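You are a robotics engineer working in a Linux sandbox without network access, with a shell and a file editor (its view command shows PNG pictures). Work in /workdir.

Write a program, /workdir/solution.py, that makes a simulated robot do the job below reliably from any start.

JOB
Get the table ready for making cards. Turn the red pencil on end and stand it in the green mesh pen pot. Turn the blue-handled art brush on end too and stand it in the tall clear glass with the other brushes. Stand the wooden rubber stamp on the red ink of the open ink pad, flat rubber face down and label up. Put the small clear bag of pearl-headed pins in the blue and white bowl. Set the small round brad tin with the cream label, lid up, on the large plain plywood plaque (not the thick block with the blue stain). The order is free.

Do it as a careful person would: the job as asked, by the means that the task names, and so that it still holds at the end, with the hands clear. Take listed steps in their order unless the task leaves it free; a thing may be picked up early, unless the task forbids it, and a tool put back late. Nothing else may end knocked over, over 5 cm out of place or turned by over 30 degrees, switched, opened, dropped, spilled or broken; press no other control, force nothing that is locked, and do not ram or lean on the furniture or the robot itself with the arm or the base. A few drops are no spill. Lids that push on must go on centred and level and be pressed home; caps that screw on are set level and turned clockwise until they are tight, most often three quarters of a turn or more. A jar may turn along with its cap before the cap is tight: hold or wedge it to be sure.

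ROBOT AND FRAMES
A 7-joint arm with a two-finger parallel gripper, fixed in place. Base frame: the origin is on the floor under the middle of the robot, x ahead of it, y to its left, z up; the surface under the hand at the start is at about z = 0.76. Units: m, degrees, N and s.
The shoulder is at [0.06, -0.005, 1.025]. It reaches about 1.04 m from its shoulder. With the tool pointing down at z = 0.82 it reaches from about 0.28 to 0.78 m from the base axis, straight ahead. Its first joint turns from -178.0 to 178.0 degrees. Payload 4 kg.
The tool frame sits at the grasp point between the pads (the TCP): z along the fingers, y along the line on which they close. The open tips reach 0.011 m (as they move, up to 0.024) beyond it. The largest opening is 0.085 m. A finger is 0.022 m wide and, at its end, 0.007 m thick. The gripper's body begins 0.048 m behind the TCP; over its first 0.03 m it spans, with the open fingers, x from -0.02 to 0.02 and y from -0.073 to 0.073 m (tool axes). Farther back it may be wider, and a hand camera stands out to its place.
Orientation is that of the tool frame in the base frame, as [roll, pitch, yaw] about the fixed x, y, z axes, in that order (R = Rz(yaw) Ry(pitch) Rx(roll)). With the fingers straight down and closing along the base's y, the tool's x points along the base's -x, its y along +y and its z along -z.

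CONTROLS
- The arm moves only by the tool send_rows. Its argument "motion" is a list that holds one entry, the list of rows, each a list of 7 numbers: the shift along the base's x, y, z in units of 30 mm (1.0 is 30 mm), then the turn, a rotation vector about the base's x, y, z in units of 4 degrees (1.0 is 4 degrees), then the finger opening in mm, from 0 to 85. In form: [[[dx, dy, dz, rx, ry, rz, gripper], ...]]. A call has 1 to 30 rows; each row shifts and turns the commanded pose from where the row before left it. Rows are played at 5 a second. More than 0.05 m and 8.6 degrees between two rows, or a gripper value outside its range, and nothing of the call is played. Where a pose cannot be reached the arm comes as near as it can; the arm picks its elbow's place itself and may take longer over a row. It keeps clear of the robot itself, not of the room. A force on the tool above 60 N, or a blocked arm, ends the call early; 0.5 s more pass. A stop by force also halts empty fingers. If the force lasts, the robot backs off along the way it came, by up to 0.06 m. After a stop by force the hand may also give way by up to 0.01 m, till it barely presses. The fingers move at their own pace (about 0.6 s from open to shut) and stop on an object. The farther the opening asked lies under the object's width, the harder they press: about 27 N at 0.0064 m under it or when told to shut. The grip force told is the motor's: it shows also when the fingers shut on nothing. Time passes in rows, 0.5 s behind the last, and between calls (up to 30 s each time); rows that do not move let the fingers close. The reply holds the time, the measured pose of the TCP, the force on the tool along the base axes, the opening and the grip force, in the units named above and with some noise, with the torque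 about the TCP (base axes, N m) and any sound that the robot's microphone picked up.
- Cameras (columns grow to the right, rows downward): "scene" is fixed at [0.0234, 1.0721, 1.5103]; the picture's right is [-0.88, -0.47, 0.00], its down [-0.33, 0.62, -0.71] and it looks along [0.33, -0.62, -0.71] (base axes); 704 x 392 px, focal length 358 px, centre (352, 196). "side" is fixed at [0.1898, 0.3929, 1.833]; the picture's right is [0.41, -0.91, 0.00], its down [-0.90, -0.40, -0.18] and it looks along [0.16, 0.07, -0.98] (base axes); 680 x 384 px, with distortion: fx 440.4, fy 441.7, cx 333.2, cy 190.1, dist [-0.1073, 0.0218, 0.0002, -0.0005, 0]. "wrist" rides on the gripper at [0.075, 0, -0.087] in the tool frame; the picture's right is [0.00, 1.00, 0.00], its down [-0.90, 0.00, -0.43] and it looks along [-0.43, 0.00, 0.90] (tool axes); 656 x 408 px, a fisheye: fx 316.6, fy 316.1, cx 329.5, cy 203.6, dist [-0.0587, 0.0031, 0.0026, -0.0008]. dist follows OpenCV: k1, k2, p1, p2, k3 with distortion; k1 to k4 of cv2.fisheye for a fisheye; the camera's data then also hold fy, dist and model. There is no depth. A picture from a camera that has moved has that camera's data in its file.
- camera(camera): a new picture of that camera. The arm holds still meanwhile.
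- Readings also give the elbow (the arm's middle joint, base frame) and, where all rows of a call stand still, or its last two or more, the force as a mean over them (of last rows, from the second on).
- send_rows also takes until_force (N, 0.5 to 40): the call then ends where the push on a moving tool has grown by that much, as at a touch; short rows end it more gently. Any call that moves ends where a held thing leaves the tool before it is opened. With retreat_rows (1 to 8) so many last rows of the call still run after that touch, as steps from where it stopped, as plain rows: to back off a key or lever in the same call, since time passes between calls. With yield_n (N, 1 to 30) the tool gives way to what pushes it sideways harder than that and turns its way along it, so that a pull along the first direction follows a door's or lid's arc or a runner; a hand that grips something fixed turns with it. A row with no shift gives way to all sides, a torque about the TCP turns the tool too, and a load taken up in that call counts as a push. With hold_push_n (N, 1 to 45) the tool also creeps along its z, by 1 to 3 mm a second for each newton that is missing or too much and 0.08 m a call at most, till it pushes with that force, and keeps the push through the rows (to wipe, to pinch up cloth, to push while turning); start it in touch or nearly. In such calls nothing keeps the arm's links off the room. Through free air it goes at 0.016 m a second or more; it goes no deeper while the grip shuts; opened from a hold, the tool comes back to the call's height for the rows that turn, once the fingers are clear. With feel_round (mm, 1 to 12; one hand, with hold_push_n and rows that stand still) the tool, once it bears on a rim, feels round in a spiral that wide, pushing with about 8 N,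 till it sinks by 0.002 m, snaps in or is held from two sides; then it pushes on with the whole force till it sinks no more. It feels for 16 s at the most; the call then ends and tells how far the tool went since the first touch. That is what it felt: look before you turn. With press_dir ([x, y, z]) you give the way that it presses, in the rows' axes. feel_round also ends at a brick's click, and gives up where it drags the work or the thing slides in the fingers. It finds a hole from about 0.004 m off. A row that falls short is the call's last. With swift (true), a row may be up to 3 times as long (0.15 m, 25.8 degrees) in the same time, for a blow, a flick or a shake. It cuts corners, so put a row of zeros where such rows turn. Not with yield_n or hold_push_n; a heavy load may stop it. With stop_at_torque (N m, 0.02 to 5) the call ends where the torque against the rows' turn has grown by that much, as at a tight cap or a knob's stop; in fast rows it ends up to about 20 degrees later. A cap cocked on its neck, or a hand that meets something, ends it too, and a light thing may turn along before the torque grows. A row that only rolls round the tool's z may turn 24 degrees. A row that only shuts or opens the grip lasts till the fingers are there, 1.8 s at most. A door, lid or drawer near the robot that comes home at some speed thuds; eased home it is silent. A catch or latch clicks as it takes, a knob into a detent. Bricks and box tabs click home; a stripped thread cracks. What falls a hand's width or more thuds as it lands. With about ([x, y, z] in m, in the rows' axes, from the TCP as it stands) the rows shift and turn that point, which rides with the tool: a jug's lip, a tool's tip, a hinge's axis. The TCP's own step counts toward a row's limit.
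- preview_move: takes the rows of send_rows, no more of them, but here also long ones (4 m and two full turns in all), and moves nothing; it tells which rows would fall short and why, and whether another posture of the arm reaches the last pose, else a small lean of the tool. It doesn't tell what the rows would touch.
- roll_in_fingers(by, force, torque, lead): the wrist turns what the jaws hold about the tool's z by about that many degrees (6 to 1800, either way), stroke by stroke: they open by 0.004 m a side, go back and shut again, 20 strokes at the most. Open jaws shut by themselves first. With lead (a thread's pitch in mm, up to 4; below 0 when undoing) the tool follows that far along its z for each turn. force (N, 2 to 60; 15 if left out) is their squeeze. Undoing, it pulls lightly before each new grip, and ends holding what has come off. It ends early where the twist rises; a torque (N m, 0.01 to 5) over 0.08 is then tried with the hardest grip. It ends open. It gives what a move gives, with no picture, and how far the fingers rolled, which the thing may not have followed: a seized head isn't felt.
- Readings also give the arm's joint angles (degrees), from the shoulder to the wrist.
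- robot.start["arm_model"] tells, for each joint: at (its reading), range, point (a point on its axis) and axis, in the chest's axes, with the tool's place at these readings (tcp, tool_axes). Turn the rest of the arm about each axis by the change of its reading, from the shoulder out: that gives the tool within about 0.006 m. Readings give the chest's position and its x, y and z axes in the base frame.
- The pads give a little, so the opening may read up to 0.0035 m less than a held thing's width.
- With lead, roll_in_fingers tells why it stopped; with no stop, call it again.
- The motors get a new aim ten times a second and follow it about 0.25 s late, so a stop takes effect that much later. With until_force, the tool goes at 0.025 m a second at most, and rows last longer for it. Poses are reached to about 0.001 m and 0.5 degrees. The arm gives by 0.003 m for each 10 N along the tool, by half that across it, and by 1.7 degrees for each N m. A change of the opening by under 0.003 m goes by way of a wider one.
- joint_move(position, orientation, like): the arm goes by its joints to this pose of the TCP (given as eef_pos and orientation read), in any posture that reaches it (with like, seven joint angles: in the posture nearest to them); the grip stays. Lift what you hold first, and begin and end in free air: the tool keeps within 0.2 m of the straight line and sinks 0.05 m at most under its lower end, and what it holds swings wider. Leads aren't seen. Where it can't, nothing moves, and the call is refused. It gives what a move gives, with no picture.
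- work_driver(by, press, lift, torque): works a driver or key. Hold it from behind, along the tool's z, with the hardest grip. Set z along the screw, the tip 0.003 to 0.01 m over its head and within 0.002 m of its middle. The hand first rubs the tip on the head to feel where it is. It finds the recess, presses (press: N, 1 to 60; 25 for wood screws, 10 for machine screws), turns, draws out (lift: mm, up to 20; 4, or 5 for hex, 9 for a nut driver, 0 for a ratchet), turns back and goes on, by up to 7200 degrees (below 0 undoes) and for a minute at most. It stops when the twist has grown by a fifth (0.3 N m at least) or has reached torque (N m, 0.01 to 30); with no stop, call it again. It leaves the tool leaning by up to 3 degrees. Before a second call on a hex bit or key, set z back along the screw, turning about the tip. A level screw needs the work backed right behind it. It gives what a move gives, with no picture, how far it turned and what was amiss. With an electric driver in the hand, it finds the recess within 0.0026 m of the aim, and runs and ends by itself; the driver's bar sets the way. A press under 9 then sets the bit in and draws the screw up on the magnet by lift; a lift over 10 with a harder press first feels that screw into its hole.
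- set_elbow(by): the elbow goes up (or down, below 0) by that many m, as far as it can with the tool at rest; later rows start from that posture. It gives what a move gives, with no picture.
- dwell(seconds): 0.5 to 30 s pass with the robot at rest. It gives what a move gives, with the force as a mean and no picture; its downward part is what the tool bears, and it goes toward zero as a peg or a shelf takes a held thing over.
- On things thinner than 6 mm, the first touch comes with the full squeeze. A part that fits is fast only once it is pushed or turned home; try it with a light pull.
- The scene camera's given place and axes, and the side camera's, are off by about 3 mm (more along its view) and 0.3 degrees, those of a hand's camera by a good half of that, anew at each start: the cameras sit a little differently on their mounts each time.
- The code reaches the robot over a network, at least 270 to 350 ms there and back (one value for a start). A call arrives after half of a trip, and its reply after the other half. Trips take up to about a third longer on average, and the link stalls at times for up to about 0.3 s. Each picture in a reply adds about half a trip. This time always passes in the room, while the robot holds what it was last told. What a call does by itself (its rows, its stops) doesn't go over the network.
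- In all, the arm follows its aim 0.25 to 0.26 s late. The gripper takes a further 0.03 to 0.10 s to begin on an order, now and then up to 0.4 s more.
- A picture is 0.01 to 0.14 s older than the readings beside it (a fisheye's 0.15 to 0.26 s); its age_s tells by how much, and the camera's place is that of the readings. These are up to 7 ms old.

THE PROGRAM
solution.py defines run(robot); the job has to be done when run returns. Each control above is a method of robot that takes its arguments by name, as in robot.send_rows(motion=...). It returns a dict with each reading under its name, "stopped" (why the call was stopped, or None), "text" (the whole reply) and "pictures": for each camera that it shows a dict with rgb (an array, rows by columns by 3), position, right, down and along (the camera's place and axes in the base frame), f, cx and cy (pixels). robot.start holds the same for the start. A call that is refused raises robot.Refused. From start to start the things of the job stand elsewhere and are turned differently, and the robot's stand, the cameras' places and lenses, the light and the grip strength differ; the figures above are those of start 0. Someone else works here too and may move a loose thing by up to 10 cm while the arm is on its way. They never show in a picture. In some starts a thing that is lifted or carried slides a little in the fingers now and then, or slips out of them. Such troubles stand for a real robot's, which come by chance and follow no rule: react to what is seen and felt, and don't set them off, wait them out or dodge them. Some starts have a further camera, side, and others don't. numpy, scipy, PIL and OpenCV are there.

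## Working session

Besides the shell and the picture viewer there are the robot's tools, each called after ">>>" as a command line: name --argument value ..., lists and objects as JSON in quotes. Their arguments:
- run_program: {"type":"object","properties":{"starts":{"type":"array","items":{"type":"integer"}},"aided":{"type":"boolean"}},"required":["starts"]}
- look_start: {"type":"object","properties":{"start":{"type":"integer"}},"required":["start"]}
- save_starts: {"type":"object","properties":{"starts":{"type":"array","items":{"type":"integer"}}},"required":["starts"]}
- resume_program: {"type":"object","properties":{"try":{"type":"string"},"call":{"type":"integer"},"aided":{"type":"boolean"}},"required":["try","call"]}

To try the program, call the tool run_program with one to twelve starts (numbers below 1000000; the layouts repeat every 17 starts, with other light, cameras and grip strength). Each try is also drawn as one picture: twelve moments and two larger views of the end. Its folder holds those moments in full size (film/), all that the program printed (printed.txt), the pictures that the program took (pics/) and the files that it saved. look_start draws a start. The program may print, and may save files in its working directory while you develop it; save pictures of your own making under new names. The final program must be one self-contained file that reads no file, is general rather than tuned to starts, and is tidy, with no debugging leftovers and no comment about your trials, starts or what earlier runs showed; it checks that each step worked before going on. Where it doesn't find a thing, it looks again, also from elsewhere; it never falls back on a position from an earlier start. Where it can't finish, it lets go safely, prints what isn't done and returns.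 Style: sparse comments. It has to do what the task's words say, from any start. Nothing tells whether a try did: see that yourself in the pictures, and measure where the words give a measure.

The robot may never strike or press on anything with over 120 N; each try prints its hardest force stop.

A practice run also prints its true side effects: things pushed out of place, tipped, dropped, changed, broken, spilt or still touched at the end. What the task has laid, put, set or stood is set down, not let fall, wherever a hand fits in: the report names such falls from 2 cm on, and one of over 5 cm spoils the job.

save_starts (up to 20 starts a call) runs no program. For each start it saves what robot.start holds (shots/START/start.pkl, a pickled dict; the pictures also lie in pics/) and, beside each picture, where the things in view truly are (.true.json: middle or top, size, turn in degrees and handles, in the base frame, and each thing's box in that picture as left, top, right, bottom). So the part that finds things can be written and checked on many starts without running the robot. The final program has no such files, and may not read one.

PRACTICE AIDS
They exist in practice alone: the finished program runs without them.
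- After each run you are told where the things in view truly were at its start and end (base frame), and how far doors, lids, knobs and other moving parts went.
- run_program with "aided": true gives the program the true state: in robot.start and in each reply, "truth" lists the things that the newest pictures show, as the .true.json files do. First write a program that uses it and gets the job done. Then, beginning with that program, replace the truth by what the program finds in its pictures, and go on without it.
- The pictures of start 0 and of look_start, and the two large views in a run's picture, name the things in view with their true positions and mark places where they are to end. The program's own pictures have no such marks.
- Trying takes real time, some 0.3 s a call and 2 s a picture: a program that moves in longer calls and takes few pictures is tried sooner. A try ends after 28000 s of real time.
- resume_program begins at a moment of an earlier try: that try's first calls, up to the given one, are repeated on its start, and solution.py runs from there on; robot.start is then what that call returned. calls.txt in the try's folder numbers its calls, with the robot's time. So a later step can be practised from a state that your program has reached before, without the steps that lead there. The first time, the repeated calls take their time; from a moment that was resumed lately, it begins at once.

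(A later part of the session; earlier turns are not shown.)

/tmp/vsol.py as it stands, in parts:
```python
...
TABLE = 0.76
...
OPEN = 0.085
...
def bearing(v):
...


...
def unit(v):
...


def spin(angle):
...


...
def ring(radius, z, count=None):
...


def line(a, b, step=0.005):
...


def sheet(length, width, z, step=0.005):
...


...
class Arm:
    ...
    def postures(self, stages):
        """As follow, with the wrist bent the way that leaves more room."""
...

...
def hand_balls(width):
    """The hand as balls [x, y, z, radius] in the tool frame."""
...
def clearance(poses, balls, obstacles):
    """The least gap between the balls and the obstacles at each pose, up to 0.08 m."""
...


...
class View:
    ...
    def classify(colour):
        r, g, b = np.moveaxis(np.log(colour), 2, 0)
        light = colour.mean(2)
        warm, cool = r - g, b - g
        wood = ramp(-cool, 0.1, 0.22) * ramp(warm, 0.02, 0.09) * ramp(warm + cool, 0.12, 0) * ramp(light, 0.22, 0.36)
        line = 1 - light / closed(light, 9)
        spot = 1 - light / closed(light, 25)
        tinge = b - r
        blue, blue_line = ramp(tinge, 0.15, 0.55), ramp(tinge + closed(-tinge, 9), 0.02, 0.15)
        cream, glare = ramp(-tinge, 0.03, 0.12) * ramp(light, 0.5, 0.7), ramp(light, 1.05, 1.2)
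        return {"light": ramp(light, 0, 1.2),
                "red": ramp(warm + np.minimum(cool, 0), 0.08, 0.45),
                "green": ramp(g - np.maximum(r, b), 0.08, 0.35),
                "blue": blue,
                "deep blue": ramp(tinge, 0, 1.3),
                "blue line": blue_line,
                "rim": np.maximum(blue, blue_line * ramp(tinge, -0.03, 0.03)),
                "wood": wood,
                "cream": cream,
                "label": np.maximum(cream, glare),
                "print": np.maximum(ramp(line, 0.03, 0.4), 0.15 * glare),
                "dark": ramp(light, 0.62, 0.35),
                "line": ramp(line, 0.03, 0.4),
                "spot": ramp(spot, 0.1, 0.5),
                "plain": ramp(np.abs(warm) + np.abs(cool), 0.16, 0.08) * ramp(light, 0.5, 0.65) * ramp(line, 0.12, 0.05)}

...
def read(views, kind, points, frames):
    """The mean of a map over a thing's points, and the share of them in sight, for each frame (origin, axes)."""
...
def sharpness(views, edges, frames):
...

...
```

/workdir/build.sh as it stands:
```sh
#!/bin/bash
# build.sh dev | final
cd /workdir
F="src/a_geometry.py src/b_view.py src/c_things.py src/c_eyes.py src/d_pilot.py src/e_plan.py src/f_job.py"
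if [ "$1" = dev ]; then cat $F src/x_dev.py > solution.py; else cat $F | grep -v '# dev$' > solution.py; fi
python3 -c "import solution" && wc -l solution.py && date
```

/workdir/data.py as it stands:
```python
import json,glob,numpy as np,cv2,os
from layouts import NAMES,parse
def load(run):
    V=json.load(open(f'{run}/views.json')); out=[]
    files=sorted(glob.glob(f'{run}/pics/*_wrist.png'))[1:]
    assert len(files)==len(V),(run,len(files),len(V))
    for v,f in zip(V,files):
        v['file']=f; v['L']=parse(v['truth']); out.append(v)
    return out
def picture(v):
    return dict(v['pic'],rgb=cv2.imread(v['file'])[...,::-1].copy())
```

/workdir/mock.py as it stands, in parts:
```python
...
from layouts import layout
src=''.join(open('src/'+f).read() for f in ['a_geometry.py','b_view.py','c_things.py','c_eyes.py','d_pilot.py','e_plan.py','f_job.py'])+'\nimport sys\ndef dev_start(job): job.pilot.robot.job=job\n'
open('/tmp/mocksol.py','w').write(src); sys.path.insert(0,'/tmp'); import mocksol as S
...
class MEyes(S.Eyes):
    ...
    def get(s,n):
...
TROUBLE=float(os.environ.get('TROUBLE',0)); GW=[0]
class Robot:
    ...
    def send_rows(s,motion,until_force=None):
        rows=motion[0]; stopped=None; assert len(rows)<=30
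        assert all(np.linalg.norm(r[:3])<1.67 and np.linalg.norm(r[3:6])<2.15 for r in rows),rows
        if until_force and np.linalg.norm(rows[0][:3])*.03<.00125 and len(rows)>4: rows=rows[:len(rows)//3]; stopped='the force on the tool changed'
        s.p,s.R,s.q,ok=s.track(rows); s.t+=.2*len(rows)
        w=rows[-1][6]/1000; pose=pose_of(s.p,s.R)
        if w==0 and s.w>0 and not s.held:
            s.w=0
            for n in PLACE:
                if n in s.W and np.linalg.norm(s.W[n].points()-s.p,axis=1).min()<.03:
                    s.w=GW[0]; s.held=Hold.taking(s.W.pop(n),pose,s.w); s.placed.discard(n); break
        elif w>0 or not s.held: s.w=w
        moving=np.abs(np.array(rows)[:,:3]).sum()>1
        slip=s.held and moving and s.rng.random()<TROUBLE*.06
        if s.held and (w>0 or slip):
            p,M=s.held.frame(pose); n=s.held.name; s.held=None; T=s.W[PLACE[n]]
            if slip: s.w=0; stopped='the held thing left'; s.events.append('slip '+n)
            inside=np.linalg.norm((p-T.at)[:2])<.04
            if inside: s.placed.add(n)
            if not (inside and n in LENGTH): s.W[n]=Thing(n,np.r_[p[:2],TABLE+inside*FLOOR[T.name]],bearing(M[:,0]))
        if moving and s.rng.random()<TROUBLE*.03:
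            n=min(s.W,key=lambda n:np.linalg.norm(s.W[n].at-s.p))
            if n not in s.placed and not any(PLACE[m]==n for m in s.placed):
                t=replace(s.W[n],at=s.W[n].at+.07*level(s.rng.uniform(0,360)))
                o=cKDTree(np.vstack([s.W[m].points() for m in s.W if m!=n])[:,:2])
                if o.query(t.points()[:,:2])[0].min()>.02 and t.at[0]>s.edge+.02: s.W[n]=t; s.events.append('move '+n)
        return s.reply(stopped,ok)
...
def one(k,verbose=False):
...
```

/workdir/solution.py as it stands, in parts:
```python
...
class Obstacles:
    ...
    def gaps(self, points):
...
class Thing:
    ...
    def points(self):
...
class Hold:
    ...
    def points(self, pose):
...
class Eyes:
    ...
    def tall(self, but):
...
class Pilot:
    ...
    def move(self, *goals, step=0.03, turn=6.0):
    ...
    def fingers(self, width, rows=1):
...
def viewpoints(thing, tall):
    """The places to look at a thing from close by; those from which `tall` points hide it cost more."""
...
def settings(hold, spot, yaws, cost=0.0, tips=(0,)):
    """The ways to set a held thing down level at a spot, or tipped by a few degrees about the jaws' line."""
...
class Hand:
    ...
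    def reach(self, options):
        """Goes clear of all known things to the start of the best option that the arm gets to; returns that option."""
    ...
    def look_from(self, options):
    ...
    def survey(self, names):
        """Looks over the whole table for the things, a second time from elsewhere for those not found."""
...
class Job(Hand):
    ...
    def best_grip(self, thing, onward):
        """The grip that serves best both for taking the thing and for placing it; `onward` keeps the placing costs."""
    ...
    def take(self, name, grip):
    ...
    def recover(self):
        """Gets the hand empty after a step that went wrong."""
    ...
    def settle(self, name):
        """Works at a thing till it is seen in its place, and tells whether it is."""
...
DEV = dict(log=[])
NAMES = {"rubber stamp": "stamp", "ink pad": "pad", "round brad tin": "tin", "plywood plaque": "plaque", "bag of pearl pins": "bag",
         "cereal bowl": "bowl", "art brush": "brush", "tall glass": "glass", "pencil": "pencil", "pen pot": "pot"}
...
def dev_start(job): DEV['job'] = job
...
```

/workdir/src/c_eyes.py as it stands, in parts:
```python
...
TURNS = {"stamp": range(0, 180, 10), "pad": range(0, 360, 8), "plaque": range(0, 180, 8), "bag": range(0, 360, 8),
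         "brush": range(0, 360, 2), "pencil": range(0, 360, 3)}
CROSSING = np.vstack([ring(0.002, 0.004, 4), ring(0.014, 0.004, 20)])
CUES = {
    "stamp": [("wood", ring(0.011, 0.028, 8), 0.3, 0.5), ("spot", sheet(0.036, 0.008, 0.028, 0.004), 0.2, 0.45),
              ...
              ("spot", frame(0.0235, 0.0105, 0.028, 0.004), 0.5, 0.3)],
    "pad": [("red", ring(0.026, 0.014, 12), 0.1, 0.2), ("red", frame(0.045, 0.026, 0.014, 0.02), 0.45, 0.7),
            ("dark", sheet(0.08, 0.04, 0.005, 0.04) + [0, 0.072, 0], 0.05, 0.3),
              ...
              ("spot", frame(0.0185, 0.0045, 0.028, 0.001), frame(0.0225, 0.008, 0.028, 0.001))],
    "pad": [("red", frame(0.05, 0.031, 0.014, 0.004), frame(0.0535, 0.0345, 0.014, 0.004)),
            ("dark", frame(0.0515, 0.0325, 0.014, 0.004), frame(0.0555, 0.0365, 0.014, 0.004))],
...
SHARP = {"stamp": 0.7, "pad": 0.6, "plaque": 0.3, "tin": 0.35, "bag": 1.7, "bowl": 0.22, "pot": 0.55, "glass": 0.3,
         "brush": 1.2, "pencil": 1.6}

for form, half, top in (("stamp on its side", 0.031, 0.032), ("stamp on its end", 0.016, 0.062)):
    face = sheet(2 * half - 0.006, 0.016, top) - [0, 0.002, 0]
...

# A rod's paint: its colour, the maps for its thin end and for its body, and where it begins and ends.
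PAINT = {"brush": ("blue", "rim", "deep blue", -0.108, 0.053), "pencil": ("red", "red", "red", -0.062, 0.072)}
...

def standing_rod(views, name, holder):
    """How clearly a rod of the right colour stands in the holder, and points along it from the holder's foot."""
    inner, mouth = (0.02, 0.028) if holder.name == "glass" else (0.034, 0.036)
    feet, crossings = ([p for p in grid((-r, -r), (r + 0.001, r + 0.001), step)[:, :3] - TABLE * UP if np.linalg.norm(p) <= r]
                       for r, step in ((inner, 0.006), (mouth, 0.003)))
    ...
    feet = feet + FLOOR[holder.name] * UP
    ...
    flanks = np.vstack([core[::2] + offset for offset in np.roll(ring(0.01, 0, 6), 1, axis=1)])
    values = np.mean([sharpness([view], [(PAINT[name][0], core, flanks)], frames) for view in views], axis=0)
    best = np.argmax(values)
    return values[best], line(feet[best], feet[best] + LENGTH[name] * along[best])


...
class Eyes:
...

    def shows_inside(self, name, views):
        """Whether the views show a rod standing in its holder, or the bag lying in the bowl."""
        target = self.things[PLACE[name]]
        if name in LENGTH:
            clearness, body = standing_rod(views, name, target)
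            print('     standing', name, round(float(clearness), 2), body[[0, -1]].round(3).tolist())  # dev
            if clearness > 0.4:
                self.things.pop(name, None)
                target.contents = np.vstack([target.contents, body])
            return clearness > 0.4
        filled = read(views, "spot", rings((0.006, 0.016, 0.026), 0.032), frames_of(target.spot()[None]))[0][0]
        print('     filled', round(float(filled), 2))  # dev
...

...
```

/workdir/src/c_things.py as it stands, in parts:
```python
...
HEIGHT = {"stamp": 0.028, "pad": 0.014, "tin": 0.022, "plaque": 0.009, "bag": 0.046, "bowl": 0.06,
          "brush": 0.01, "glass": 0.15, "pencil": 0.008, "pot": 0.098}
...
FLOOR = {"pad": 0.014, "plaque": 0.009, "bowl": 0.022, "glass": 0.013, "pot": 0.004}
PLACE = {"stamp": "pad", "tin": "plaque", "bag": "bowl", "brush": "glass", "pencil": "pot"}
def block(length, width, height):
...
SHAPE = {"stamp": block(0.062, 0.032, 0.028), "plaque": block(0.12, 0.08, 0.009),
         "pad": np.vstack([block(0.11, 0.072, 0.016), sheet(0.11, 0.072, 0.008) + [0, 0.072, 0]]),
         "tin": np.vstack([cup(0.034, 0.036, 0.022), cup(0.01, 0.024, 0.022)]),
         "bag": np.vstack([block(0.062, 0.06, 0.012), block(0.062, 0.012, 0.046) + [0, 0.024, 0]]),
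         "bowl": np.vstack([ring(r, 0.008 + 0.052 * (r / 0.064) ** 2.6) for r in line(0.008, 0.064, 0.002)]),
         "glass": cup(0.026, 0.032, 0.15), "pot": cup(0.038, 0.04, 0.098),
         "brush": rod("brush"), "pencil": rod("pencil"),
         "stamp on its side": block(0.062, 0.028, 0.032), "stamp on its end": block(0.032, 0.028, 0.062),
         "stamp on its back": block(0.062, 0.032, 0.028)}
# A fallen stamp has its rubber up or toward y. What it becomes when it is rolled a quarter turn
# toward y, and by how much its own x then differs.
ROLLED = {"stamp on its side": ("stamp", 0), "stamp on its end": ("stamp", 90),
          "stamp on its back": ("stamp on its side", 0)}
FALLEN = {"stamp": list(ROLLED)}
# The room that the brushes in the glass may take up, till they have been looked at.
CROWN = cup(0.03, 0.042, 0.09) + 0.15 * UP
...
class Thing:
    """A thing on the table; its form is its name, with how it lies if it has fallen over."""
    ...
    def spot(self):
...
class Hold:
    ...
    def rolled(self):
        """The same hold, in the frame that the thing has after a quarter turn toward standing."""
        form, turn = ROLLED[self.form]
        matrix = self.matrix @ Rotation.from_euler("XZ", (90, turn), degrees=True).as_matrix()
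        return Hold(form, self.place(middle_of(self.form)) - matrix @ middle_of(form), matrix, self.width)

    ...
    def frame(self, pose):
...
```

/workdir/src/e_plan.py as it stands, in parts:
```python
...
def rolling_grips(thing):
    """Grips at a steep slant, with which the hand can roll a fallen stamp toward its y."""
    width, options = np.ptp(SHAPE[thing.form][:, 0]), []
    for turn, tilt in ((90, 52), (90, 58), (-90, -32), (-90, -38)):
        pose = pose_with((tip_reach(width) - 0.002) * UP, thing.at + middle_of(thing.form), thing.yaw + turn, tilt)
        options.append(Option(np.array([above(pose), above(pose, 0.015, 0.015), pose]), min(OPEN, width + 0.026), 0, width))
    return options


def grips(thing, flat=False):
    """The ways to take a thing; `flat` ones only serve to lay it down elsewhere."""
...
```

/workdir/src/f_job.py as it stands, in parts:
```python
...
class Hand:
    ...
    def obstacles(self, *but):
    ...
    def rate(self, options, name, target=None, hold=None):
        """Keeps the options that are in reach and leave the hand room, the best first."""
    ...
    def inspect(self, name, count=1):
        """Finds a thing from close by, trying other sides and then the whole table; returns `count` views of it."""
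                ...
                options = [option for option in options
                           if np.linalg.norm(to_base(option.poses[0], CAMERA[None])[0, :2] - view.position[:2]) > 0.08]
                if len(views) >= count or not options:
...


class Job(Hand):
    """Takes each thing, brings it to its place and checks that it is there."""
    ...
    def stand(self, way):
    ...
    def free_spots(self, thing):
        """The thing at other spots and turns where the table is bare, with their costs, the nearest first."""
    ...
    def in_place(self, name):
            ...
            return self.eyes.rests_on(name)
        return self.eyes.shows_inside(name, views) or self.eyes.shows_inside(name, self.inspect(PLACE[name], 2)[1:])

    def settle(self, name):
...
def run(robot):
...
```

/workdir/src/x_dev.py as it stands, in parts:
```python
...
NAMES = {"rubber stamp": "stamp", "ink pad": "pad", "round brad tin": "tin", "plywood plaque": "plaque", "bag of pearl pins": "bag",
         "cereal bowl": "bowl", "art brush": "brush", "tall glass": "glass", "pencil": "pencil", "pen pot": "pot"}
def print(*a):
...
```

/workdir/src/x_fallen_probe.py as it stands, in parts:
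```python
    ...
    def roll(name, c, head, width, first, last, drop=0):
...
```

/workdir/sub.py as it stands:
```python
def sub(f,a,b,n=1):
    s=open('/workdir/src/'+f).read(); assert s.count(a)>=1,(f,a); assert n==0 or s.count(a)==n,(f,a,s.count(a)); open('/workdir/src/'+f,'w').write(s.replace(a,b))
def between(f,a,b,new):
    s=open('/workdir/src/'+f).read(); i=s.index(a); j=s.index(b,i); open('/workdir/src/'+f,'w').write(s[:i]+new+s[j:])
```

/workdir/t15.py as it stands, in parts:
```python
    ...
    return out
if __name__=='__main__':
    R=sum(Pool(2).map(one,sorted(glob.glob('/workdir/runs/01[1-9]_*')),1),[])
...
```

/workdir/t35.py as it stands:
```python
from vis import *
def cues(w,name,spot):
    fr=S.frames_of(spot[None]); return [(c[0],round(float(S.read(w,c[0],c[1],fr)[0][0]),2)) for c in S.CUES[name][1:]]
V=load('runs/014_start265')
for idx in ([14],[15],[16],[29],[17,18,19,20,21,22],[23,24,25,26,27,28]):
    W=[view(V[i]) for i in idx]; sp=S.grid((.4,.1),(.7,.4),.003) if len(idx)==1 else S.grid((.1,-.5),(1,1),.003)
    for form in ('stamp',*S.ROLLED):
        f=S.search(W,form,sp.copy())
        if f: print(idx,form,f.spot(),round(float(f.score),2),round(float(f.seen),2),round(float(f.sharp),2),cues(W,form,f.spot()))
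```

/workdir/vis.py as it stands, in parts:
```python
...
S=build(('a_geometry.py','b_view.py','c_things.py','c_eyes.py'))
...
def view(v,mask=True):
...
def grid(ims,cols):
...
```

```bash
cd /workdir && python3 - <<'E'
from sub import *
f='c_things.py'
sub(f,'''         "stamp on its side": block(0.062, 0.028, 0.032), "stamp on its end": block(0.032, 0.028, 0.062),
         "stamp on its back": block(0.062, 0.032, 0.028)}
# A fallen stamp has its rubber up or toward y. What it becomes when it is rolled a quarter turn
# toward y, and by how much its own x then differs.
ROLLED = {"stamp on its side": ("stamp", 0), "stamp on its end": ("stamp", 90),
          "stamp on its back": ("stamp on its side", 0)}
FALLEN = {"stamp": list(ROLLED)}
''','''         "stamp on its side": block(0.062, 0.028, 0.032), "stamp on its back": block(0.062, 0.032, 0.028)}
# A fallen stamp has its rubber up or toward y; this is what a quarter turn toward y makes of it.
ROLLED = {"stamp on its side": "stamp", "stamp on its back": "stamp on its side"}
FALLEN = {"stamp": list(ROLLED)}
''')
sub(f,'''        form, turn = ROLLED[self.form]
        matrix = self.matrix @ Rotation.from_euler("XZ", (90, turn), degrees=True).as_matrix()
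''','''        form, matrix = ROLLED[self.form], self.matrix @ Rotation.from_euler("x", 90, degrees=True).as_matrix()
''')
f='c_eyes.py'
between(f,'for form, half, top in (("stamp on its side"',"# A rod's paint",'')
sub(f,'''         "brush": range(0, 360, 2), "pencil": range(0, 360, 3)}
CROSSING = np.vstack([ring(0.002, 0.004, 4), ring(0.014, 0.004, 20)])
''','''         "brush": range(0, 360, 2), "pencil": range(0, 360, 3),
         "stamp on its side": range(0, 360, 10), "stamp on its back": range(0, 180, 10)}
CROSSING = np.vstack([ring(0.002, 0.004, 4), ring(0.014, 0.004, 20)])
FLANK = sheet(0.056, 0.016, 0.032) - [0, 0.002, 0]
RUBBER = line([-0.027, 0.012, 0.03], [0.027, 0.012, 0.03], 0.003)
''')
sub(f,'''    "pad": [("red", ring(0.026, 0.014, 12), 0.1, 0.2),''','''    "stamp on its side": [("wood", ring(0.007, 0.032, 8), 0.3, 0.5), ("wood", FLANK, 0.6, 0.85), ("red", RUBBER, 0.15, 0.45),
                          ("wood", frame(0.044, 0.027, 0.032), 0.55, 0.3), ("line", FLANK, 0.15, 0.06)],
    "stamp on its back": [("red", ring(0.01, 0.028, 8), 0.3, 0.5), ("red", sheet(0.05, 0.02, 0.028, 0.01), 0.5, 0.8),
                          ("red", frame(0.036, 0.021, 0.028), 0.3, 0.1), ("wood", frame(0.0305, 0.0155, 0.0235), 0.15, 0.4)],
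    "pad": [("red", ring(0.026, 0.014, 12), 0.1, 0.2),''')
sub(f,'''    "pad": [("red", frame(0.05, 0.031, 0.014, 0.004),''','''    "stamp on its side": [("wood", frame(0.03, 0.0108, 0.032, 0.003) - [0, 0.0022, 0],
                           frame(0.0325, 0.0133, 0.032, 0.003) - [0, 0.0022, 0]), ("red", RUBBER, RUBBER - [0, 0.005, 0])],
    "stamp on its back": [("red", frame(0.0278, 0.0128, 0.028, 0.003), frame(0.0305, 0.0155, 0.028, 0.003)),
                          ("wood", frame(0.0305, 0.0155, 0.0235, 0.003), frame(0.034, 0.019, 0.0235, 0.003))],
    "pad": [("red", frame(0.05, 0.031, 0.014, 0.004),''')
sub(f,'''         "brush": 1.2, "pencil": 1.6}''','''         "brush": 1.2, "pencil": 1.6, "stamp on its side": 1.1, "stamp on its back": 1.0}''')
f='e_plan.py'
sub(f,'''    width, options = np.ptp(SHAPE[thing.form][:, 0]), []
''','''    width, options = 0.062, []
''')
sub(f,'''min(OPEN, width + 0.026), 0, width))
    return options''','''OPEN, 0, width))
    return options''')
s=open('mock.py').read()
s=s.replace("p,M=s.held.frame(pose); n=s.held.name; s.held=None; T=s.W[PLACE[n]]","""h=s.held
            if h.form in ROLLED and h.frame(pose)[1][2,2]<.6: h=h.rolled(); s.events.append('rolled')
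            p,M=h.frame(pose); n=h.name; form=h.form; s.held=None; T=s.W[PLACE[n]]
            if not slip and n in('stamp','tin') and (M[2,2]<.98 or p[2]>TABLE+.03): s.events.append(f'BAD RELEASE {p} {M[2]}')
            if slip and n=='stamp': form=s.rng.choice(['stamp',*ROLLED]); M=spin(s.rng.uniform(0,360)); s.events.append(form)""")
s=s.replace("            if inside: s.placed.add(n)","            if inside and form==n: s.placed.add(n)")
s=s.replace("s.W[n]=Thing(n,np.r_[p[:2],TABLE+inside*FLOOR[T.name]],bearing(M[:,0]))","s.W[n]=Thing(str(form),np.r_[p[:2],TABLE+inside*FLOOR[T.name]],bearing(M[:,0]))")
s=s.replace("slip=s.held and moving and s.rng.random()<TROUBLE*.06","slip=s.held and moving and (s.rng.random()<TROUBLE*.06 or FALL and s.held.name=='stamp' and not s.events)")
s=s.replace("GW=[0]\n","GW=[0]; FALL=int(os.environ.get('FALL',0))\n")
open('mock.py','w').write(s)
E
export OMP_NUM_THREADS=1 OPENBLAS_NUM_THREADS=1; python3 t35.py; FALL=1 timeout 550 python3 mock.py 0 12
```

```text
[14] stamp on its side [ 0.5446  0.2607  0.76   39.4947] 1.0 1.0 1.9 [('wood', 1.0), ('red', 1.0), ('wood', 0.0), ('line', 0.0)]
[15] stamp on its side [ 0.5422  0.2602  0.76   39.3262] 1.0 1.0 1.83 [('wood', 1.0), ('red', 1.0), ('wood', 0.0), ('line', 0.0)]
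[16] stamp on its side [ 0.5443  0.2597  0.76   39.4947] 1.0 1.0 1.37 [('wood', 1.0), ('red', 0.74), ('wood', 0.0), ('line', 0.0)]
[29] stamp on its side [ 0.5446  0.2607  0.76   39.3262] 1.0 1.0 1.9 [('wood', 1.0), ('red', 1.0), ('wood', 0.0), ('line', 0.0)]
[17, 18, 19, 20, 21, 22] stamp on its side [ 0.5433  0.2602  0.76   39.3262] 0.46 1.0 0.85 [('wood', 0.98), ('red', 0.4), ('wood', 0.01), ('line', 0.01)]
[23, 24, 25, 26, 27, 28] stamp on its side [ 0.5458  0.2623  0.76   40.    ] 0.89 1.0 1.04 [('wood', 0.98), ('red', 0.48), ('wood', 0.03), ('line', 0.02)]
1 t=446 calls=200 pics=83 jumps=0 cpu=35 placed=5 ['stamp', 'stamp', 'brush'] ['st1.53', 'st0.0', 'st0.07', 'st1.5', 'ti0.0', 'ba2.36', 'br0.51', 'pe2.44'] [np.str_('stamp on its back'), 'slip stamp', 'rolled', 'rolled'] ['stamp: a move was stopped (the held thing left)']
0 t=453 calls=180 pics=75 jumps=2 cpu=40 placed=5 ['brush'] ['st1.29', 'st0.01', 'st0.9', 'st0.69', 'ti0.3', 'ba3.4', 'br3.26', 'pe1.12'] [np.str_('stamp on its back'), 'slip stamp', 'rolled', 'rolled'] ['stamp: a move was stopped (the held thing left)']
2 t=277 calls=123 pics=63 jumps=0 cpu=16 placed=5 [] ['st0.5', 'st0.5', 'ti0.32', 'ba1.98', 'br0.25', 'pe0.08'] [np.str_('stamp'), 'slip stamp'] ['stamp: a move was stopped (the held thing left)']
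3 t=383 calls=171 pics=75 jumps=0 cpu=25 placed=5 ['stamp', 'brush'] ['st0.61', 'st0.0', 'st0.54', 'ti0.0', 'ba1.97', 'br0.3', 'pe0.03'] [np.str_('stamp on its side'), 'slip stamp', 'rolled'] ['stamp: a move was stopped (the held thing left)']
4 t=308 calls=135 pics=72 jumps=0 cpu=35 placed=4 ['brush'] ['st3.64', 'ti0.0', 'ba2.97', 'br0.36', 'pe2.46'] [np.str_('stamp on its side'), 'slip stamp'] ['stamp: a move was stopped (the held thing left)', 'stamp: there is no room to take the stamp and bring it to its place', 'stamp: there is no room to take the stamp and bring it to its place', 'stamp: there is no room to take the stamp and bring it to its place', 'stamp: there is no room to take the stamp and bring it to its place', 'stamp: there is no room to take the stamp and bring it to its place', 'stamp: there is no room to take the stamp and bring it to its place', 'stamp: there is no room to take the stamp and bring it to its place', 'stamp: there is no room to take the stamp and bring it to its place', 'stamp: there is no room to take the stamp and bring it to its place', 'stamp: there is no room to take the stamp and bring it to its place', 'stamp: there is no room to take the stamp and bring it to its place', 'Not done: the stamp is not in its place at the pad.']
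5 t=309 calls=138 pics=66 jumps=0 cpu=22 placed=5 ['brush'] ['st1.71', 'st1.71', 'ti0.19', 'ba2.56', 'br0.65', 'pe0.28'] [np.str_('stamp'), 'slip stamp'] ['stamp: a move was stopped (the held thing left)']
6 t=299 calls=137 pics=66 jumps=0 cpu=20 placed=5 ['brush'] ['st0.73', 'st1.28', 'ti0.0', 'ba4.97', 'br0.85', 'pe0.28'] [np.str_('stamp'), 'slip stamp'] ['stamp: a move was stopped (the held thing left)']
7 t=368 calls=146 pics=67 jumps=2 cpu=22 placed=5 [] ['st0.67', 'st0.0', 'st0.67', 'ti0.1', 'ba2.57', 'br0.25', 'pe0.23'] [np.str_('stamp on its side'), 'slip stamp', 'rolled'] ['stamp: a move was stopped (the held thing left)']
8 t=345 calls=152 pics=71 jumps=0 cpu=26 placed=5 ['stamp'] ['st3.28', 'st0.0', 'st3.37', 'ti0.0', 'ba2.74', 'br1.56', 'pe0.25'] [np.str_('stamp on its side'), 'slip stamp', 'rolled'] ['stamp: a move was stopped (the held thing left)']
9 t=352 calls=156 pics=71 jumps=0 cpu=58 placed=5 ['brush'] ['st3.53', 'st0.0', 'st3.53', 'ti0.18', 'ba2.29', 'br0.47', 'pe0.03'] [np.str_('stamp on its side'), 'slip stamp', 'rolled'] ['stamp: a move was stopped (the held thing left)']
10 t=407 calls=187 pics=79 jumps=0 cpu=44 placed=5 ['stamp', 'stamp', 'brush', 'pencil'] ['st0.0', 'st1.78', 'ti0.06', 'ba2.95', 'br0.56', 'pe0.23'] [np.str_('stamp on its side'), 'slip stamp', 'rolled'] ['stamp: a move was stopped (the held thing left)']
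11 t=329 calls=142 pics=66 jumps=0 cpu=34 placed=5 ['pencil'] ['st1.09', 'st1.09', 'ti0.18', 'ba5.57', 'br0.5', 'pe0.53'] [np.str_('stamp'), 'slip stamp'] ['stamp: a move was stopped (the held thing left)', 'DBG 22 [   0.479    0.372    1.045 -138.354  -45.       0.   ] [   0.404    0.306    1.045 -138.354  -45.       0.   ] out of reach']
```

```bash
cd /workdir && export OMP_NUM_THREADS=1 OPENBLAS_NUM_THREADS=1; cat > /tmp/q.py <<'E'
import os; os.environ['FALL']='1'
import sys; sys.path.insert(0,'/workdir')
from mock import *
def bring(self,name):
    if self.robot.events:
        self.inspect(name); t=self.things[name]
        print({n:x.spot() for n,x in self.things.items()}, t.form)
        for g in grips(t,flat=True):
            _,post,room=self.pilot.arm.postures(g.poses[:,None])
            print(g.poses[-1], g.width, room, clearance(g.poses,hand_balls(g.opening),self.obstacles(name)).min().round(3))
        print(len(self.free_spots(t)), len(self.rate(grips(t,flat=True),name)))
        os._exit(0)
    B(self,name)
B=S.Job.bring; S.Job.bring=bring
one(4,True)
E
python3 -u /tmp/q.py
```

```text
CRASH Traceback (most recent call last): /   File "/workdir/mock.py", line 117, in one /     try: S.run(r) /          ~~~~~^^^ /   File "/tmp/mocksol.py", line 1673, in run /     job.settle(name) /     ~~~~~~~~~~^^^^^^ /   File "/tmp/mocksol.py", line 1660, in settle /     self.bring(name) /     ~~~~~~~~~~^^^^^^ /   File "/tmp/q.py", line 5, in bring /     if self.robot.events: /        ^^^^^^^^^^ / AttributeError: 'Job' object has no attribute 'robot'. Did you mean: 'room'? / 
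4 t=16 calls=6 pics=6 jumps=0 cpu=1 placed=0 [] [] [] []
```

```bash
cd /workdir && export OMP_NUM_THREADS=1 OPENBLAS_NUM_THREADS=1; sed -i 's/self.robot.events/self.pilot.robot.events/' /tmp/q.py; python3 -u /tmp/q.py
```

```text
     refresh stamp ([0.471, 0.221, 0.76, -90.0], 1.0, 1.0, 1.0, 2.4)
   grip stamp [ 0.471  0.221  0.791 90.     0.     0.   ] 3.64 None
     refresh stamp ([0.47, 0.22, 0.76, -90.0], 1.0, 1.0, 1.0, 0.9)
     refresh stamp ([0.47, 0.22, 0.76, -90.0], 1.0, 1.0, 1.0, 0.2)
     refresh stamp ([0.47, 0.221, 0.76, -90.0], 1.0, 1.0, 1.0, 0.5)
     width stamp 0.032 [0 0 0] tilt -0.0
stamp: a move was stopped (the held thing left)
     refresh stamp on its side ([0.467, 0.222, 0.76, -133.807], 1.0, 1.0, 1.0, 3.1)
     refresh stamp on its side ([0.471, 0.22, 0.76, -133.807], 1.0, 1.0, 1.0, 4.3)
{'stamp': array([   0.471,    0.22 ,    0.76 , -133.807]), 'pad': array([ 0.676,  0.281,  0.76 , 93.   ]), 'tin': array([   0.607,    0.471,    0.76 , -138.   ]), 'plaque': array([  0.234,   0.521,   0.76 , -79.   ]), 'bag': array([  0.484,   0.436,   0.76 , 115.   ]), 'bowl': array([  0.386,   0.697,   0.76 , 166.   ]), 'brush': array([ 0.316,  0.285,  0.76 , 84.   ]), 'glass': array([  0.517,   0.129,   0.76 , -82.   ]), 'pencil': array([ 0.394,  0.3  ,  0.76 , 78.   ]), 'pot': array([  0.49 ,   0.307,   0.76 , -93.   ])} stamp on its side
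[   0.471    0.22     0.795 -133.807    0.       0.   ] 0.028 [20.827] -0.009
[   0.472    0.221    0.796 -133.807    8.       0.   ] 0.028 [19.314] -0.005
[   0.473    0.222    0.797 -133.807   15.       0.   ] 0.028 [18.375] -0.011
[   0.474    0.223    0.797 -133.807   22.       0.   ] 0.028 [18.62] -0.016
[   0.475    0.224    0.797 -133.807   30.       0.   ] 0.028 [16.666] -0.018
[   0.476    0.225    0.797 -133.807   38.       0.   ] 0.028 [5.339] -0.022
[   0.477    0.226    0.795 -133.807   46.       0.   ] 0.028 [-1.] -0.031
[  0.471   0.22    0.79  -43.807   0.      0.   ] 0.062 [25.] -0.033
[  0.47    0.22    0.791 -43.807   8.      0.   ] 0.062 [24.792] -0.03
[  0.47    0.221   0.792 -43.807  15.      0.   ] 0.062 [24.597] -0.015
[  0.469   0.221   0.792 -43.807  22.      0.   ] 0.062 [24.408] -0.013
[  0.469   0.222   0.793 -43.807  30.      0.   ] 0.062 [24.219] -0.014
[  0.468   0.222   0.792 -43.807  38.      0.   ] 0.062 [24.071] -0.014
[  0.467   0.223   0.792 -43.807  46.      0.   ] 0.062 [23.961] -0.014
[ 0.471  0.22   0.795 46.193  0.     0.   ] 0.028 [25.] -0.009
[ 0.47   0.218  0.796 46.193  8.     0.   ] 0.028 [24.915] -0.013
[ 0.469  0.217  0.797 46.193 15.     0.   ] 0.028 [24.769] -0.015
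[ 0.468  0.217  0.797 46.193 22.     0.   ] 0.028 [21.548] -0.015
[ 0.467  0.215  0.797 46.193 30.     0.   ] 0.028 [13.68] -0.01
[ 0.466  0.214  0.797 46.193 38.     0.   ] 0.028 [6.468] -0.007
[ 0.465  0.213  0.795 46.193 46.     0.   ] 0.028 [-1.] -0.004
[  0.471   0.22    0.79  136.193   0.      0.   ] 0.062 [25.] -0.014
[  0.471   0.219   0.791 136.193   8.      0.   ] 0.062 [24.825] -0.024
[  0.472   0.219   0.792 136.193  15.      0.   ] 0.062 [24.701] -0.046
[  0.472   0.218   0.792 136.193  22.      0.   ] 0.062 [24.601] -0.052
[  0.473   0.217   0.793 136.193  30.      0.   ] 0.062 [24.507] -0.055
[  0.474   0.217   0.792 136.193  38.      0.   ] 0.062 [24.429] -0.054
[  0.474   0.216   0.792 136.193  46.      0.   ] 0.062 [24.36] -0.05
172 0
```

```bash
cd /workdir && export OMP_NUM_THREADS=1 OPENBLAS_NUM_THREADS=1; grep -h "standing" runs/01[1234]_*/dev.txt | awk '{print $3,$4}' | sort | awk '{a[$1]=a[$1]" "$2} END{for(k in a) print k, a[k]}'; grep -n "standing\|!!!" runs/014_start262/dev.txt | head -40
```

```text
pencil  0.0 0.08 0.36 0.4 0.48 0.5 0.51 0.53 0.54 0.54 0.54 0.55 0.55 0.56 0.56 0.57 0.58 0.58 0.58 0.6 0.62 0.64 0.65 0.66 0.71 0.74 0.75 0.75 0.79 0.9 0.93 0.96 0.97 1.0 1.0 1.0 1.0
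brush  0.13 0.14 0.14 0.15 0.15 0.15 0.16 0.17 0.17 0.17 0.18 0.18 0.18 0.19 0.2 0.28 0.28 0.29 0.29 0.29 0.3 0.3 0.31 0.33 0.33 0.33 0.34 0.36 0.36 0.37 0.38 0.38 0.42 0.44 0.44 0.45 0.45 0.47 0.48 0.49 0.5 0.51 0.53 0.62 0.62 0.63 0.63 0.64 0.64 0.66 0.68 0.71 0.73 0.74 0.74 0.82 0.83 0.83 0.85 0.86 0.88 0.89 0.92 0.93
78:[42]      standing brush 0.36 [[0.016, 0.01, 0.013], [-0.044, -0.007, 0.229]]
80:[44]      standing brush 0.15 [[0.01, -0.014, 0.013], [-0.041, 0.007, 0.231]]
85:[59] !!! brush: not found: brush
87:[60]      standing brush 0.31 [[0.016, 0.01, 0.013], [-0.044, -0.007, 0.229]]
89:[62]      standing brush 0.15 [[0.01, -0.014, 0.013], [-0.041, 0.007, 0.231]]
94:[77] !!! brush: not found: brush
96:[78]      standing brush 0.34 [[0.016, 0.01, 0.013], [-0.044, -0.007, 0.229]]
98:[80]      standing brush 0.18 [[0.01, -0.014, 0.013], [-0.041, 0.007, 0.231]]
103:[95] !!! brush: not found: brush
105:[96]      standing brush 0.28 [[0.016, 0.01, 0.013], [-0.044, -0.007, 0.229]]
107:[98]      standing brush 0.2 [[0.01, -0.014, 0.013], [-0.041, 0.007, 0.231]]
112:[113] !!! brush: not found: brush
114:[114]      standing brush 0.38 [[0.016, 0.01, 0.013], [-0.044, -0.007, 0.229]]
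116:[116]      standing brush 0.17 [[0.01, -0.014, 0.013], [-0.041, 0.007, 0.231]]
121:[131] !!! brush: not found: brush
123:[132]      standing brush 0.33 [[0.016, 0.01, 0.013], [-0.044, -0.007, 0.229]]
125:[134]      standing brush 0.19 [[0.01, -0.014, 0.013], [-0.041, 0.007, 0.231]]
133:[138] !!! pencil: a move was stopped (stopped in row 9: the held thing left the tool; the commanded pose is now the measured one)
153:[148]      standing pencil 0.75 [[0.026, 0.02, 0.004], [0.033, 0.016, 0.176]]
155:[149]      standing pencil 0.75 [[0.026, 0.02, 0.004], [0.033, 0.016, 0.176]]
157:[150]      standing brush 0.36 [[0.016, 0.01, 0.013], [-0.044, -0.007, 0.229]]
159:[152]      standing brush 0.14 [[0.01, -0.014, 0.013], [-0.041, 0.007, 0.231]]
164:[167] !!! brush: not found: brush
166:[168]      standing brush 0.37 [[0.016, 0.01, 0.013], [-0.044, -0.007, 0.229]]
168:[170]      standing brush 0.16 [[0.01, -0.014, 0.013], [-0.041, 0.007, 0.231]]
173:[185] !!! brush: not found: brush
175:[186]      standing brush 0.3 [[0.016, 0.01, 0.013], [-0.044, -0.007, 0.229]]
177:[188]      standing brush 0.15 [[0.01, -0.014, 0.013], [-0.041, 0.007, 0.231]]
182:[203] !!! brush: not found: brush
184:[204]      standing brush 0.3 [[0.016, 0.01, 0.013], [-0.044, -0.007, 0.229]]
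186:[206]      standing brush 0.17 [[0.01, -0.014, 0.013], [-0.041, 0.007, 0.231]]
191:[221] !!! brush: not found: brush
193:[222]      standing brush 0.29 [[0.016, 0.01, 0.013], [-0.044, -0.007, 0.229]]
195:[224]      standing brush 0.14 [[0.01, -0.014, 0.013], [-0.041, 0.007, 0.231]]
200:[239] !!! brush: not found: brush
202:[240]      standing brush 0.29 [[0.016, 0.01, 0.013], [-0.044, -0.007, 0.229]]
204:[242]      standing brush 0.17 [[0.01, -0.014, 0.013], [-0.041, 0.002, 0.232]]
209:[257] !!! brush: not found: brush
211:[258]      standing brush 0.38 [[0.016, 0.01, 0.013], [-0.044, -0.007, 0.229]]
213:[260]      standing brush 0.18 [[0.01, -0.014, 0.013], [-0.041, 0.007, 0.231]]
```

```bash
cd /workdir && export OMP_NUM_THREADS=1 OPENBLAS_NUM_THREADS=1; cat > t36.py <<'E'
from vis import *
from multiprocessing import Pool
def score(view,name,holder,kind,start,end):
    inner, mouth = (0.02, 0.028) if holder.name == "glass" else (0.034, 0.036)
    feet, crossings = ([p for p in S.grid((-r, -r), (r + 0.001, r + 0.001), step)[:, :3] - S.TABLE * S.UP if np.linalg.norm(p) <= r] for r, step in ((inner, 0.006), (mouth, 0.003)))
    feet, crossings = np.swapaxes(list(S.product(feet, crossings)), 0, 1)
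    feet = feet + S.FLOOR[holder.name] * S.UP
    along = S.unit(crossings + S.HEIGHT[holder.name] * S.UP - feet); across = S.unit(np.cross(along, [1, 0, 0]))
    frames = holder.at + feet, np.stack([along, across, np.cross(along, across)], -1)
    core = S.line([start, 0, 0], [end, 0, 0], 0.008)
    flanks = np.vstack([core[::2] + offset for offset in np.roll(S.ring(0.01, 0, 6), 1, axis=1)])
    return float(S.sharpness([view], [(kind, core, flanks)], frames).max())
def one(run):
    try: V=load(run)
    except Exception as e: return []
    out=[]; n=0
    for i,v in enumerate(V):
        if 'inspect' not in v['tag'] or v['hold'] or 'glass' not in v['things']: continue
        g=S.Thing('glass',np.array(v['things']['glass'][:3])); w0=np.array(v['pic']['position']); al=np.array(v['pic']['along'])
        d=g.at+.15*S.UP-w0
        if np.linalg.norm(d)>.5 or S.unit(d)@al<.93 or w0[2]<1.19: continue
        up=sum(t['name']=='art brush' and t.get('tilt',0)>40 for t in v['truth'])
        lying=any(t['name']=='art brush' and t.get('tilt',0)<40 and t['centre'][2]<.8 for t in v['truth'])
        n+=1
        if n>9: break
        w=view(v)
        out.append((run[5:],i,up,[round(score(w,'brush',g,k,a,b),2) for k,a,b in (('blue',.09,.16),('rim',.09,.16),('blue',.12,.162),('rim',.12,.162),('blue line',.09,.16))]))
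    return out
if __name__=='__main__':
    R=sum(Pool(2).map(one,sorted(glob.glob('runs/01[1234]_*'))),[])
    import pickle; pickle.dump(R,open('/tmp/stand.pkl','wb'))
    for up in (3,4):
        A=np.array([r[3] for r in R if r[2]==up]); print(up,len(A)); print(np.percentile(A,[0,2,5,10,25,50,75,90,98,100],axis=0))
E
timeout 570 python3 t36.py
```

```text
multiprocessing.pool.RemoteTraceback: 
"""
Traceback (most recent call last):
  File "/workdir/t36.py", line 18, in one
    if 'inspect' not in v['tag'] or v['hold'] or 'glass' not in v['things']: continue
                                                                ~^^^^^^^^^^
KeyError: 'things'
"""

The above exception was the direct cause of the following exception:

Traceback (most recent call last):
  File "/workdir/t36.py", line 30, in <module>
    R=sum(Pool(2).map(one,sorted(glob.glob('runs/01[1234]_*'))),[])
          ~~~~~~~~~~~^^^^^^^^^^^^^^^^^^^^^^^^^^^^^^^^^^^^^^^^^^
KeyError: 'things'
```

```bash
cd /workdir && export OMP_NUM_THREADS=1 OPENBLAS_NUM_THREADS=1; sed -i "s/'glass' not in v\['things'\]/'glass' not in v.get('things',{})/" t36.py; timeout 570 python3 t36.py
```

```text
3 63
[[0.     0.02   0.     0.01   0.19  ]
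 [0.     0.02   0.     0.0224 0.19  ]
 [0.     0.033  0.     0.042  0.201 ]
 [0.     0.08   0.     0.084  0.24  ]
 [0.     0.11   0.     0.145  0.32  ]
 [0.     0.18   0.     0.19   0.47  ]
 [0.     0.32   0.     0.395  0.725 ]
 [0.     0.476  0.     0.498  0.886 ]
 [0.     0.5928 0.     0.5852 0.9776]
 [0.     0.65   0.     0.72   0.99  ]]
4 44
[[0.     0.04   0.     0.06   0.2   ]
 [0.     0.1862 0.     0.2234 0.4924]
 [0.021  0.516  0.024  0.5605 0.5645]
 [0.192  0.614  0.213  0.79   0.684 ]
 [0.3275 0.8175 0.41   0.84   0.8375]
 [0.55   0.88   0.745  0.92   0.915 ]
 [0.7325 0.96   0.8225 0.98   0.9625]
 [0.85   0.99   0.944  0.99   0.99  ]
 [0.9314 1.     0.97   1.     1.    ]
 [0.94   1.     0.97   1.     1.    ]]
```

```bash
cd /workdir && grep -H "!!!" runs/01[1234]_*/dev.txt | grep -v "not found" | grep -v "All five" | sed 's/runs\///; s/\/dev.txt//' | cut -c1-130; python3 - <<'E'
from sub import *
f='c_eyes.py'
sub(f,'''            if clearness > 0.4:
''','''            if clearness > 0.15:
''')
sub(f,'return clearness > 0.4','return clearness > 0.15')
sub('f_job.py','''        return self.eyes.shows_inside(name, views) or self.eyes.shows_inside(name, self.inspect(PLACE[name], 2)[1:])
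''','''        return (self.eyes.shows_inside(name, views[0])
                or any(self.eyes.shows_inside(name, view) for view in self.inspect(PLACE[name], 3)))
''')
sub(f,'''    def shows_inside(self, name, views):
        """Whether the views show a rod''','''    def shows_inside(self, name, view):
        """Whether the view shows a rod''')
sub(f,'standing_rod(views, name, target)','standing_rod(view, name, target)')
sub(f,'def standing_rod(views, name, holder)','def standing_rod(view, name, holder)')
sub(f,'''    values = np.mean([sharpness([view], [(PAINT[name][0], core, flanks)], frames) for view in views], axis=0)
''','''    values = sharpness([view], [(PAINT[name][0], core, flanks)], frames)
''')
sub(f,'filled = read(views, "spot"','filled = read([view], "spot"')
E
grep -h filled runs/01[1234]_*/dev.txt | awk '{print $3}' | sort | tr '\n' ' '
```

```text
012_start204:[9] !!! stamp: a move was stopped (stopped in row 15: the held thing left the tool; the commanded pose is now the mea
012_start204:[24] !!! tin: the tin is not seen where it was
012_start204:[28] !!! tin: the tin is not seen where it was
012_start207:[42] !!! brush: a move was stopped (stopped in row 7: the held thing left the tool; the commanded pose is now the mea
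012_start207:[62] !!! pencil: a move was stopped (stopped in row 8: the held thing left the tool; the commanded pose is now the me
012_start219:[14] !!! stamp: the pad is not seen where it was
012_start219:[16] !!! stamp: the pad is not seen where it was
012_start219:[32] !!! bag: things have been moved
012_start219:[47] !!! DBG 20 [  0.6663   0.0306   1.2181 122.065  -37.9991  -0.4571] [  0.6581   0.029    1.2178 122.4    -38.1   
012_start219:[49] !!! brush: the glass is not seen where it was
012_start219:[65] !!! pencil: things have been moved
012_start219:[69] !!! pencil: things have been moved
012_start219:[73] !!! pencil: things have been moved
013_start221:[17] !!! tin: the tin is not seen where it was
013_start221:[21] !!! tin: the tin is not seen where it was
013_start221:[25] !!! tin: the tin is not seen where it was
013_start225:[9] !!! stamp: the stamp is not seen where it was
013_start225:[13] !!! stamp: the stamp is not seen where it was
013_start225:[17] !!! stamp: the stamp is not seen where it was
013_start229:[8] !!! stamp: the stamp is not seen where it was
013_start232:[37] !!! brush: the brush has slid in the fingers
013_start232:[43] !!! brush: the brush has slid in the fingers
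013_start232:[47] !!! brush: the brush has slid in the fingers
013_start232:[60] !!! pencil: the pencil is not seen where it was
013_start232:[64] !!! pencil: the pencil is not seen where it was
013_start232:[68] !!! pencil: the pencil is not seen where it was
013_start237:[6] !!! stamp: the arm finds no clear way
013_start237:[7] !!! stamp: the arm finds no clear way
013_start237:[8] !!! stamp: the arm finds no clear way
013_start237:[9] !!! stamp: the arm finds no clear way
013_start237:[10] !!! stamp: the arm finds no clear way
013_start237:[11] !!! stamp: the arm finds no clear way
014_start257:[8] !!! stamp: the stamp is not seen where it was
014_start257:[38] !!! brush: things have been moved
014_start257:[45] !!! brush: a move was stopped (stopped in row 19: the held thing left the tool; the commanded pose is now the me
014_start257:[69] !!! DBG 20 [   0.4044    0.359     1.0488 -142.6916  -41.8       0.    ] [   0.3966    0.3498    1.056  -142.8  
014_start257:[69] !!! DBG 10 [   0.4217    0.3441    1.0488 -118.6916  -41.8       0.    ] [   0.4171    0.345     1.0948 -122.6  
014_start257:[73] !!! pencil: the pencil did not come to rest in the pot
014_start257:[73] !!! pencil: the pencil has slipped out of the fingers
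014_start261:[35] !!! brush: the brush is not seen where it was
014_start262:[138] !!! pencil: a move was stopped (stopped in row 9: the held thing left the tool; the commanded pose is now the m
014_start262:[263] !!! Not done: the brush is not in its place at the glass.
014_start264:[8] !!! stamp: things have been moved
014_start264:[53] !!! pencil: a move was stopped (stopped in row 7: the held thing left the tool; the commanded pose is now the me
014_start265:[13] !!! stamp: a move was stopped (stopped in row 3: the held thing left the tool; the commanded pose is now the mea
014_start265:[100] !!! bag: a move was stopped (stopped in row 1: the held thing left the tool; the commanded pose is now the meas
014_start265:[133] !!! pencil: a move was stopped (stopped in row 3: the held thing left the tool; the commanded pose is now the m
014_start265:[237] !!! Not done: the stamp is not in its place at the pad.
014_start267:[8] !!! stamp: the stamp is not seen where it was
014_start268:[24] !!! bag: the bag is not seen where it was
014_start268:[49] !!! brush: things have been moved
014_start268:[65] !!! pencil: things have been moved
014_start269:[8] !!! stamp: the stamp is not seen where it was
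014_start269:[40] !!! brush: the brush has slipped out of the fingers
014_start269:[40] !!! brush: a move was stopped (stopped in row 1: the held thing left the tool; the commanded pose is now the mea
014_start269:[61] !!! pencil: the pencil has slipped out of the fingers
014_start269:[61] !!! pencil: a move was stopped (stopped in row 1: the held thing left the tool; the commanded pose is now the me
0.18 0.2 0.29 0.31 0.36 0.37 0.39 0.39 0.4 0.4 0.4 0.42 0.42 0.43 0.43 0.44 0.44 0.44 0.46 0.46 0.46 0.47 0.48 0.5 0.5 0.5 0.52 0.53 0.54 0.54 0.55 0.6 0.6 0.61 
```

```bash
cd /workdir && cat > src/x_fallen_probe.py <<'E'


def run(robot):
    job = Job(robot); dev_start(job); pilot = job.pilot
    job.survey(list(HEIGHT))
    variant = int(round(job.things['tin'].at[0] * 20) + round(job.things['tin'].at[1] * 20)) % 2
    def truth(name):
        return [{k: t[k] for k in ('centre', 'tilt', 'yaw') if k in t} for t in DEV['log'][-1]['truth'] if NAMES.get(t['name']) == name]
    def pretend(form, more):
        eyes = job.eyes; t = job.things['stamp']; job.things['stamp'] = replace(t, form=form, yaw=t.yaw + more)
        eyes.refresh = lambda *a: 0.0; eyes.watch = lambda *a: False; job.inspect = lambda *a: None
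        try: job.bring('stamp')
        except Trouble as e: print('pretend:', e); job.recover()
        del eyes.refresh, eyes.watch, job.inspect
        eyes.dropped.add('stamp')
        with suppress(Trouble): job.inspect('stamp')
        print('stamp lies', job.things['stamp'].form, job.things['stamp'].spot().round(3), truth('stamp'))
    job.inspect('stamp')
    pretend('stamp on its back', 0)
    if job.things['stamp'].form == 'stamp on its side': pretend('stamp on its side', 180)
    print('settled', job.settle('stamp'), truth('stamp'))
    for height, tilt in ((.1, 0), (.15, 15), (.2, -15), (.15, 30), (.25, 0)):
        try:
            job.inspect('bag'); thing = job.things['bag']
            grip = job.best_grip(thing, {})
            job.take('bag', grip)
            others = job.obstacles('bag')
            spots = sorted(job.free_spots(thing), key=lambda s: s[0] - 60 * min(.07, others.gaps(s[1].points()).min()))[:60]
            ways = job.rate([w for c, m in spots for w in settings(job.hold, m.at, [m.yaw], c)], 'bag', hold=job.hold)
            way = job.reach(ways)
            pose = way.poses[-1].copy(); pose[2] += height; pose[4] += tilt
            with suppress(FellShort): pilot.move(pose)
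            place = job.hold.frame(pilot.pose)[0]
            pilot.fingers(OPEN); job.hold = None; thing.at = np.r_[place[:2], TABLE]; job.eyes.dropped.add('bag')
            job.look_from(job.rate(viewpoints(thing, job.eyes.tall('bag')), None))
            print('bag', height, tilt, place.round(3), truth('bag'))
        except Trouble as e:
            print('bag:', e); job.recover()
            if 'not found' in str(e): break
    print('settled', job.settle('bag') if truth('bag') and truth('bag')[0]['tilt'] < 15 else None, truth('bag'))
E
./build.sh dev && cat src/x_fallen_probe.py >> solution.py && python3 -c "import solution"
```

```text
1706 solution.py
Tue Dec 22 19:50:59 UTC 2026
```

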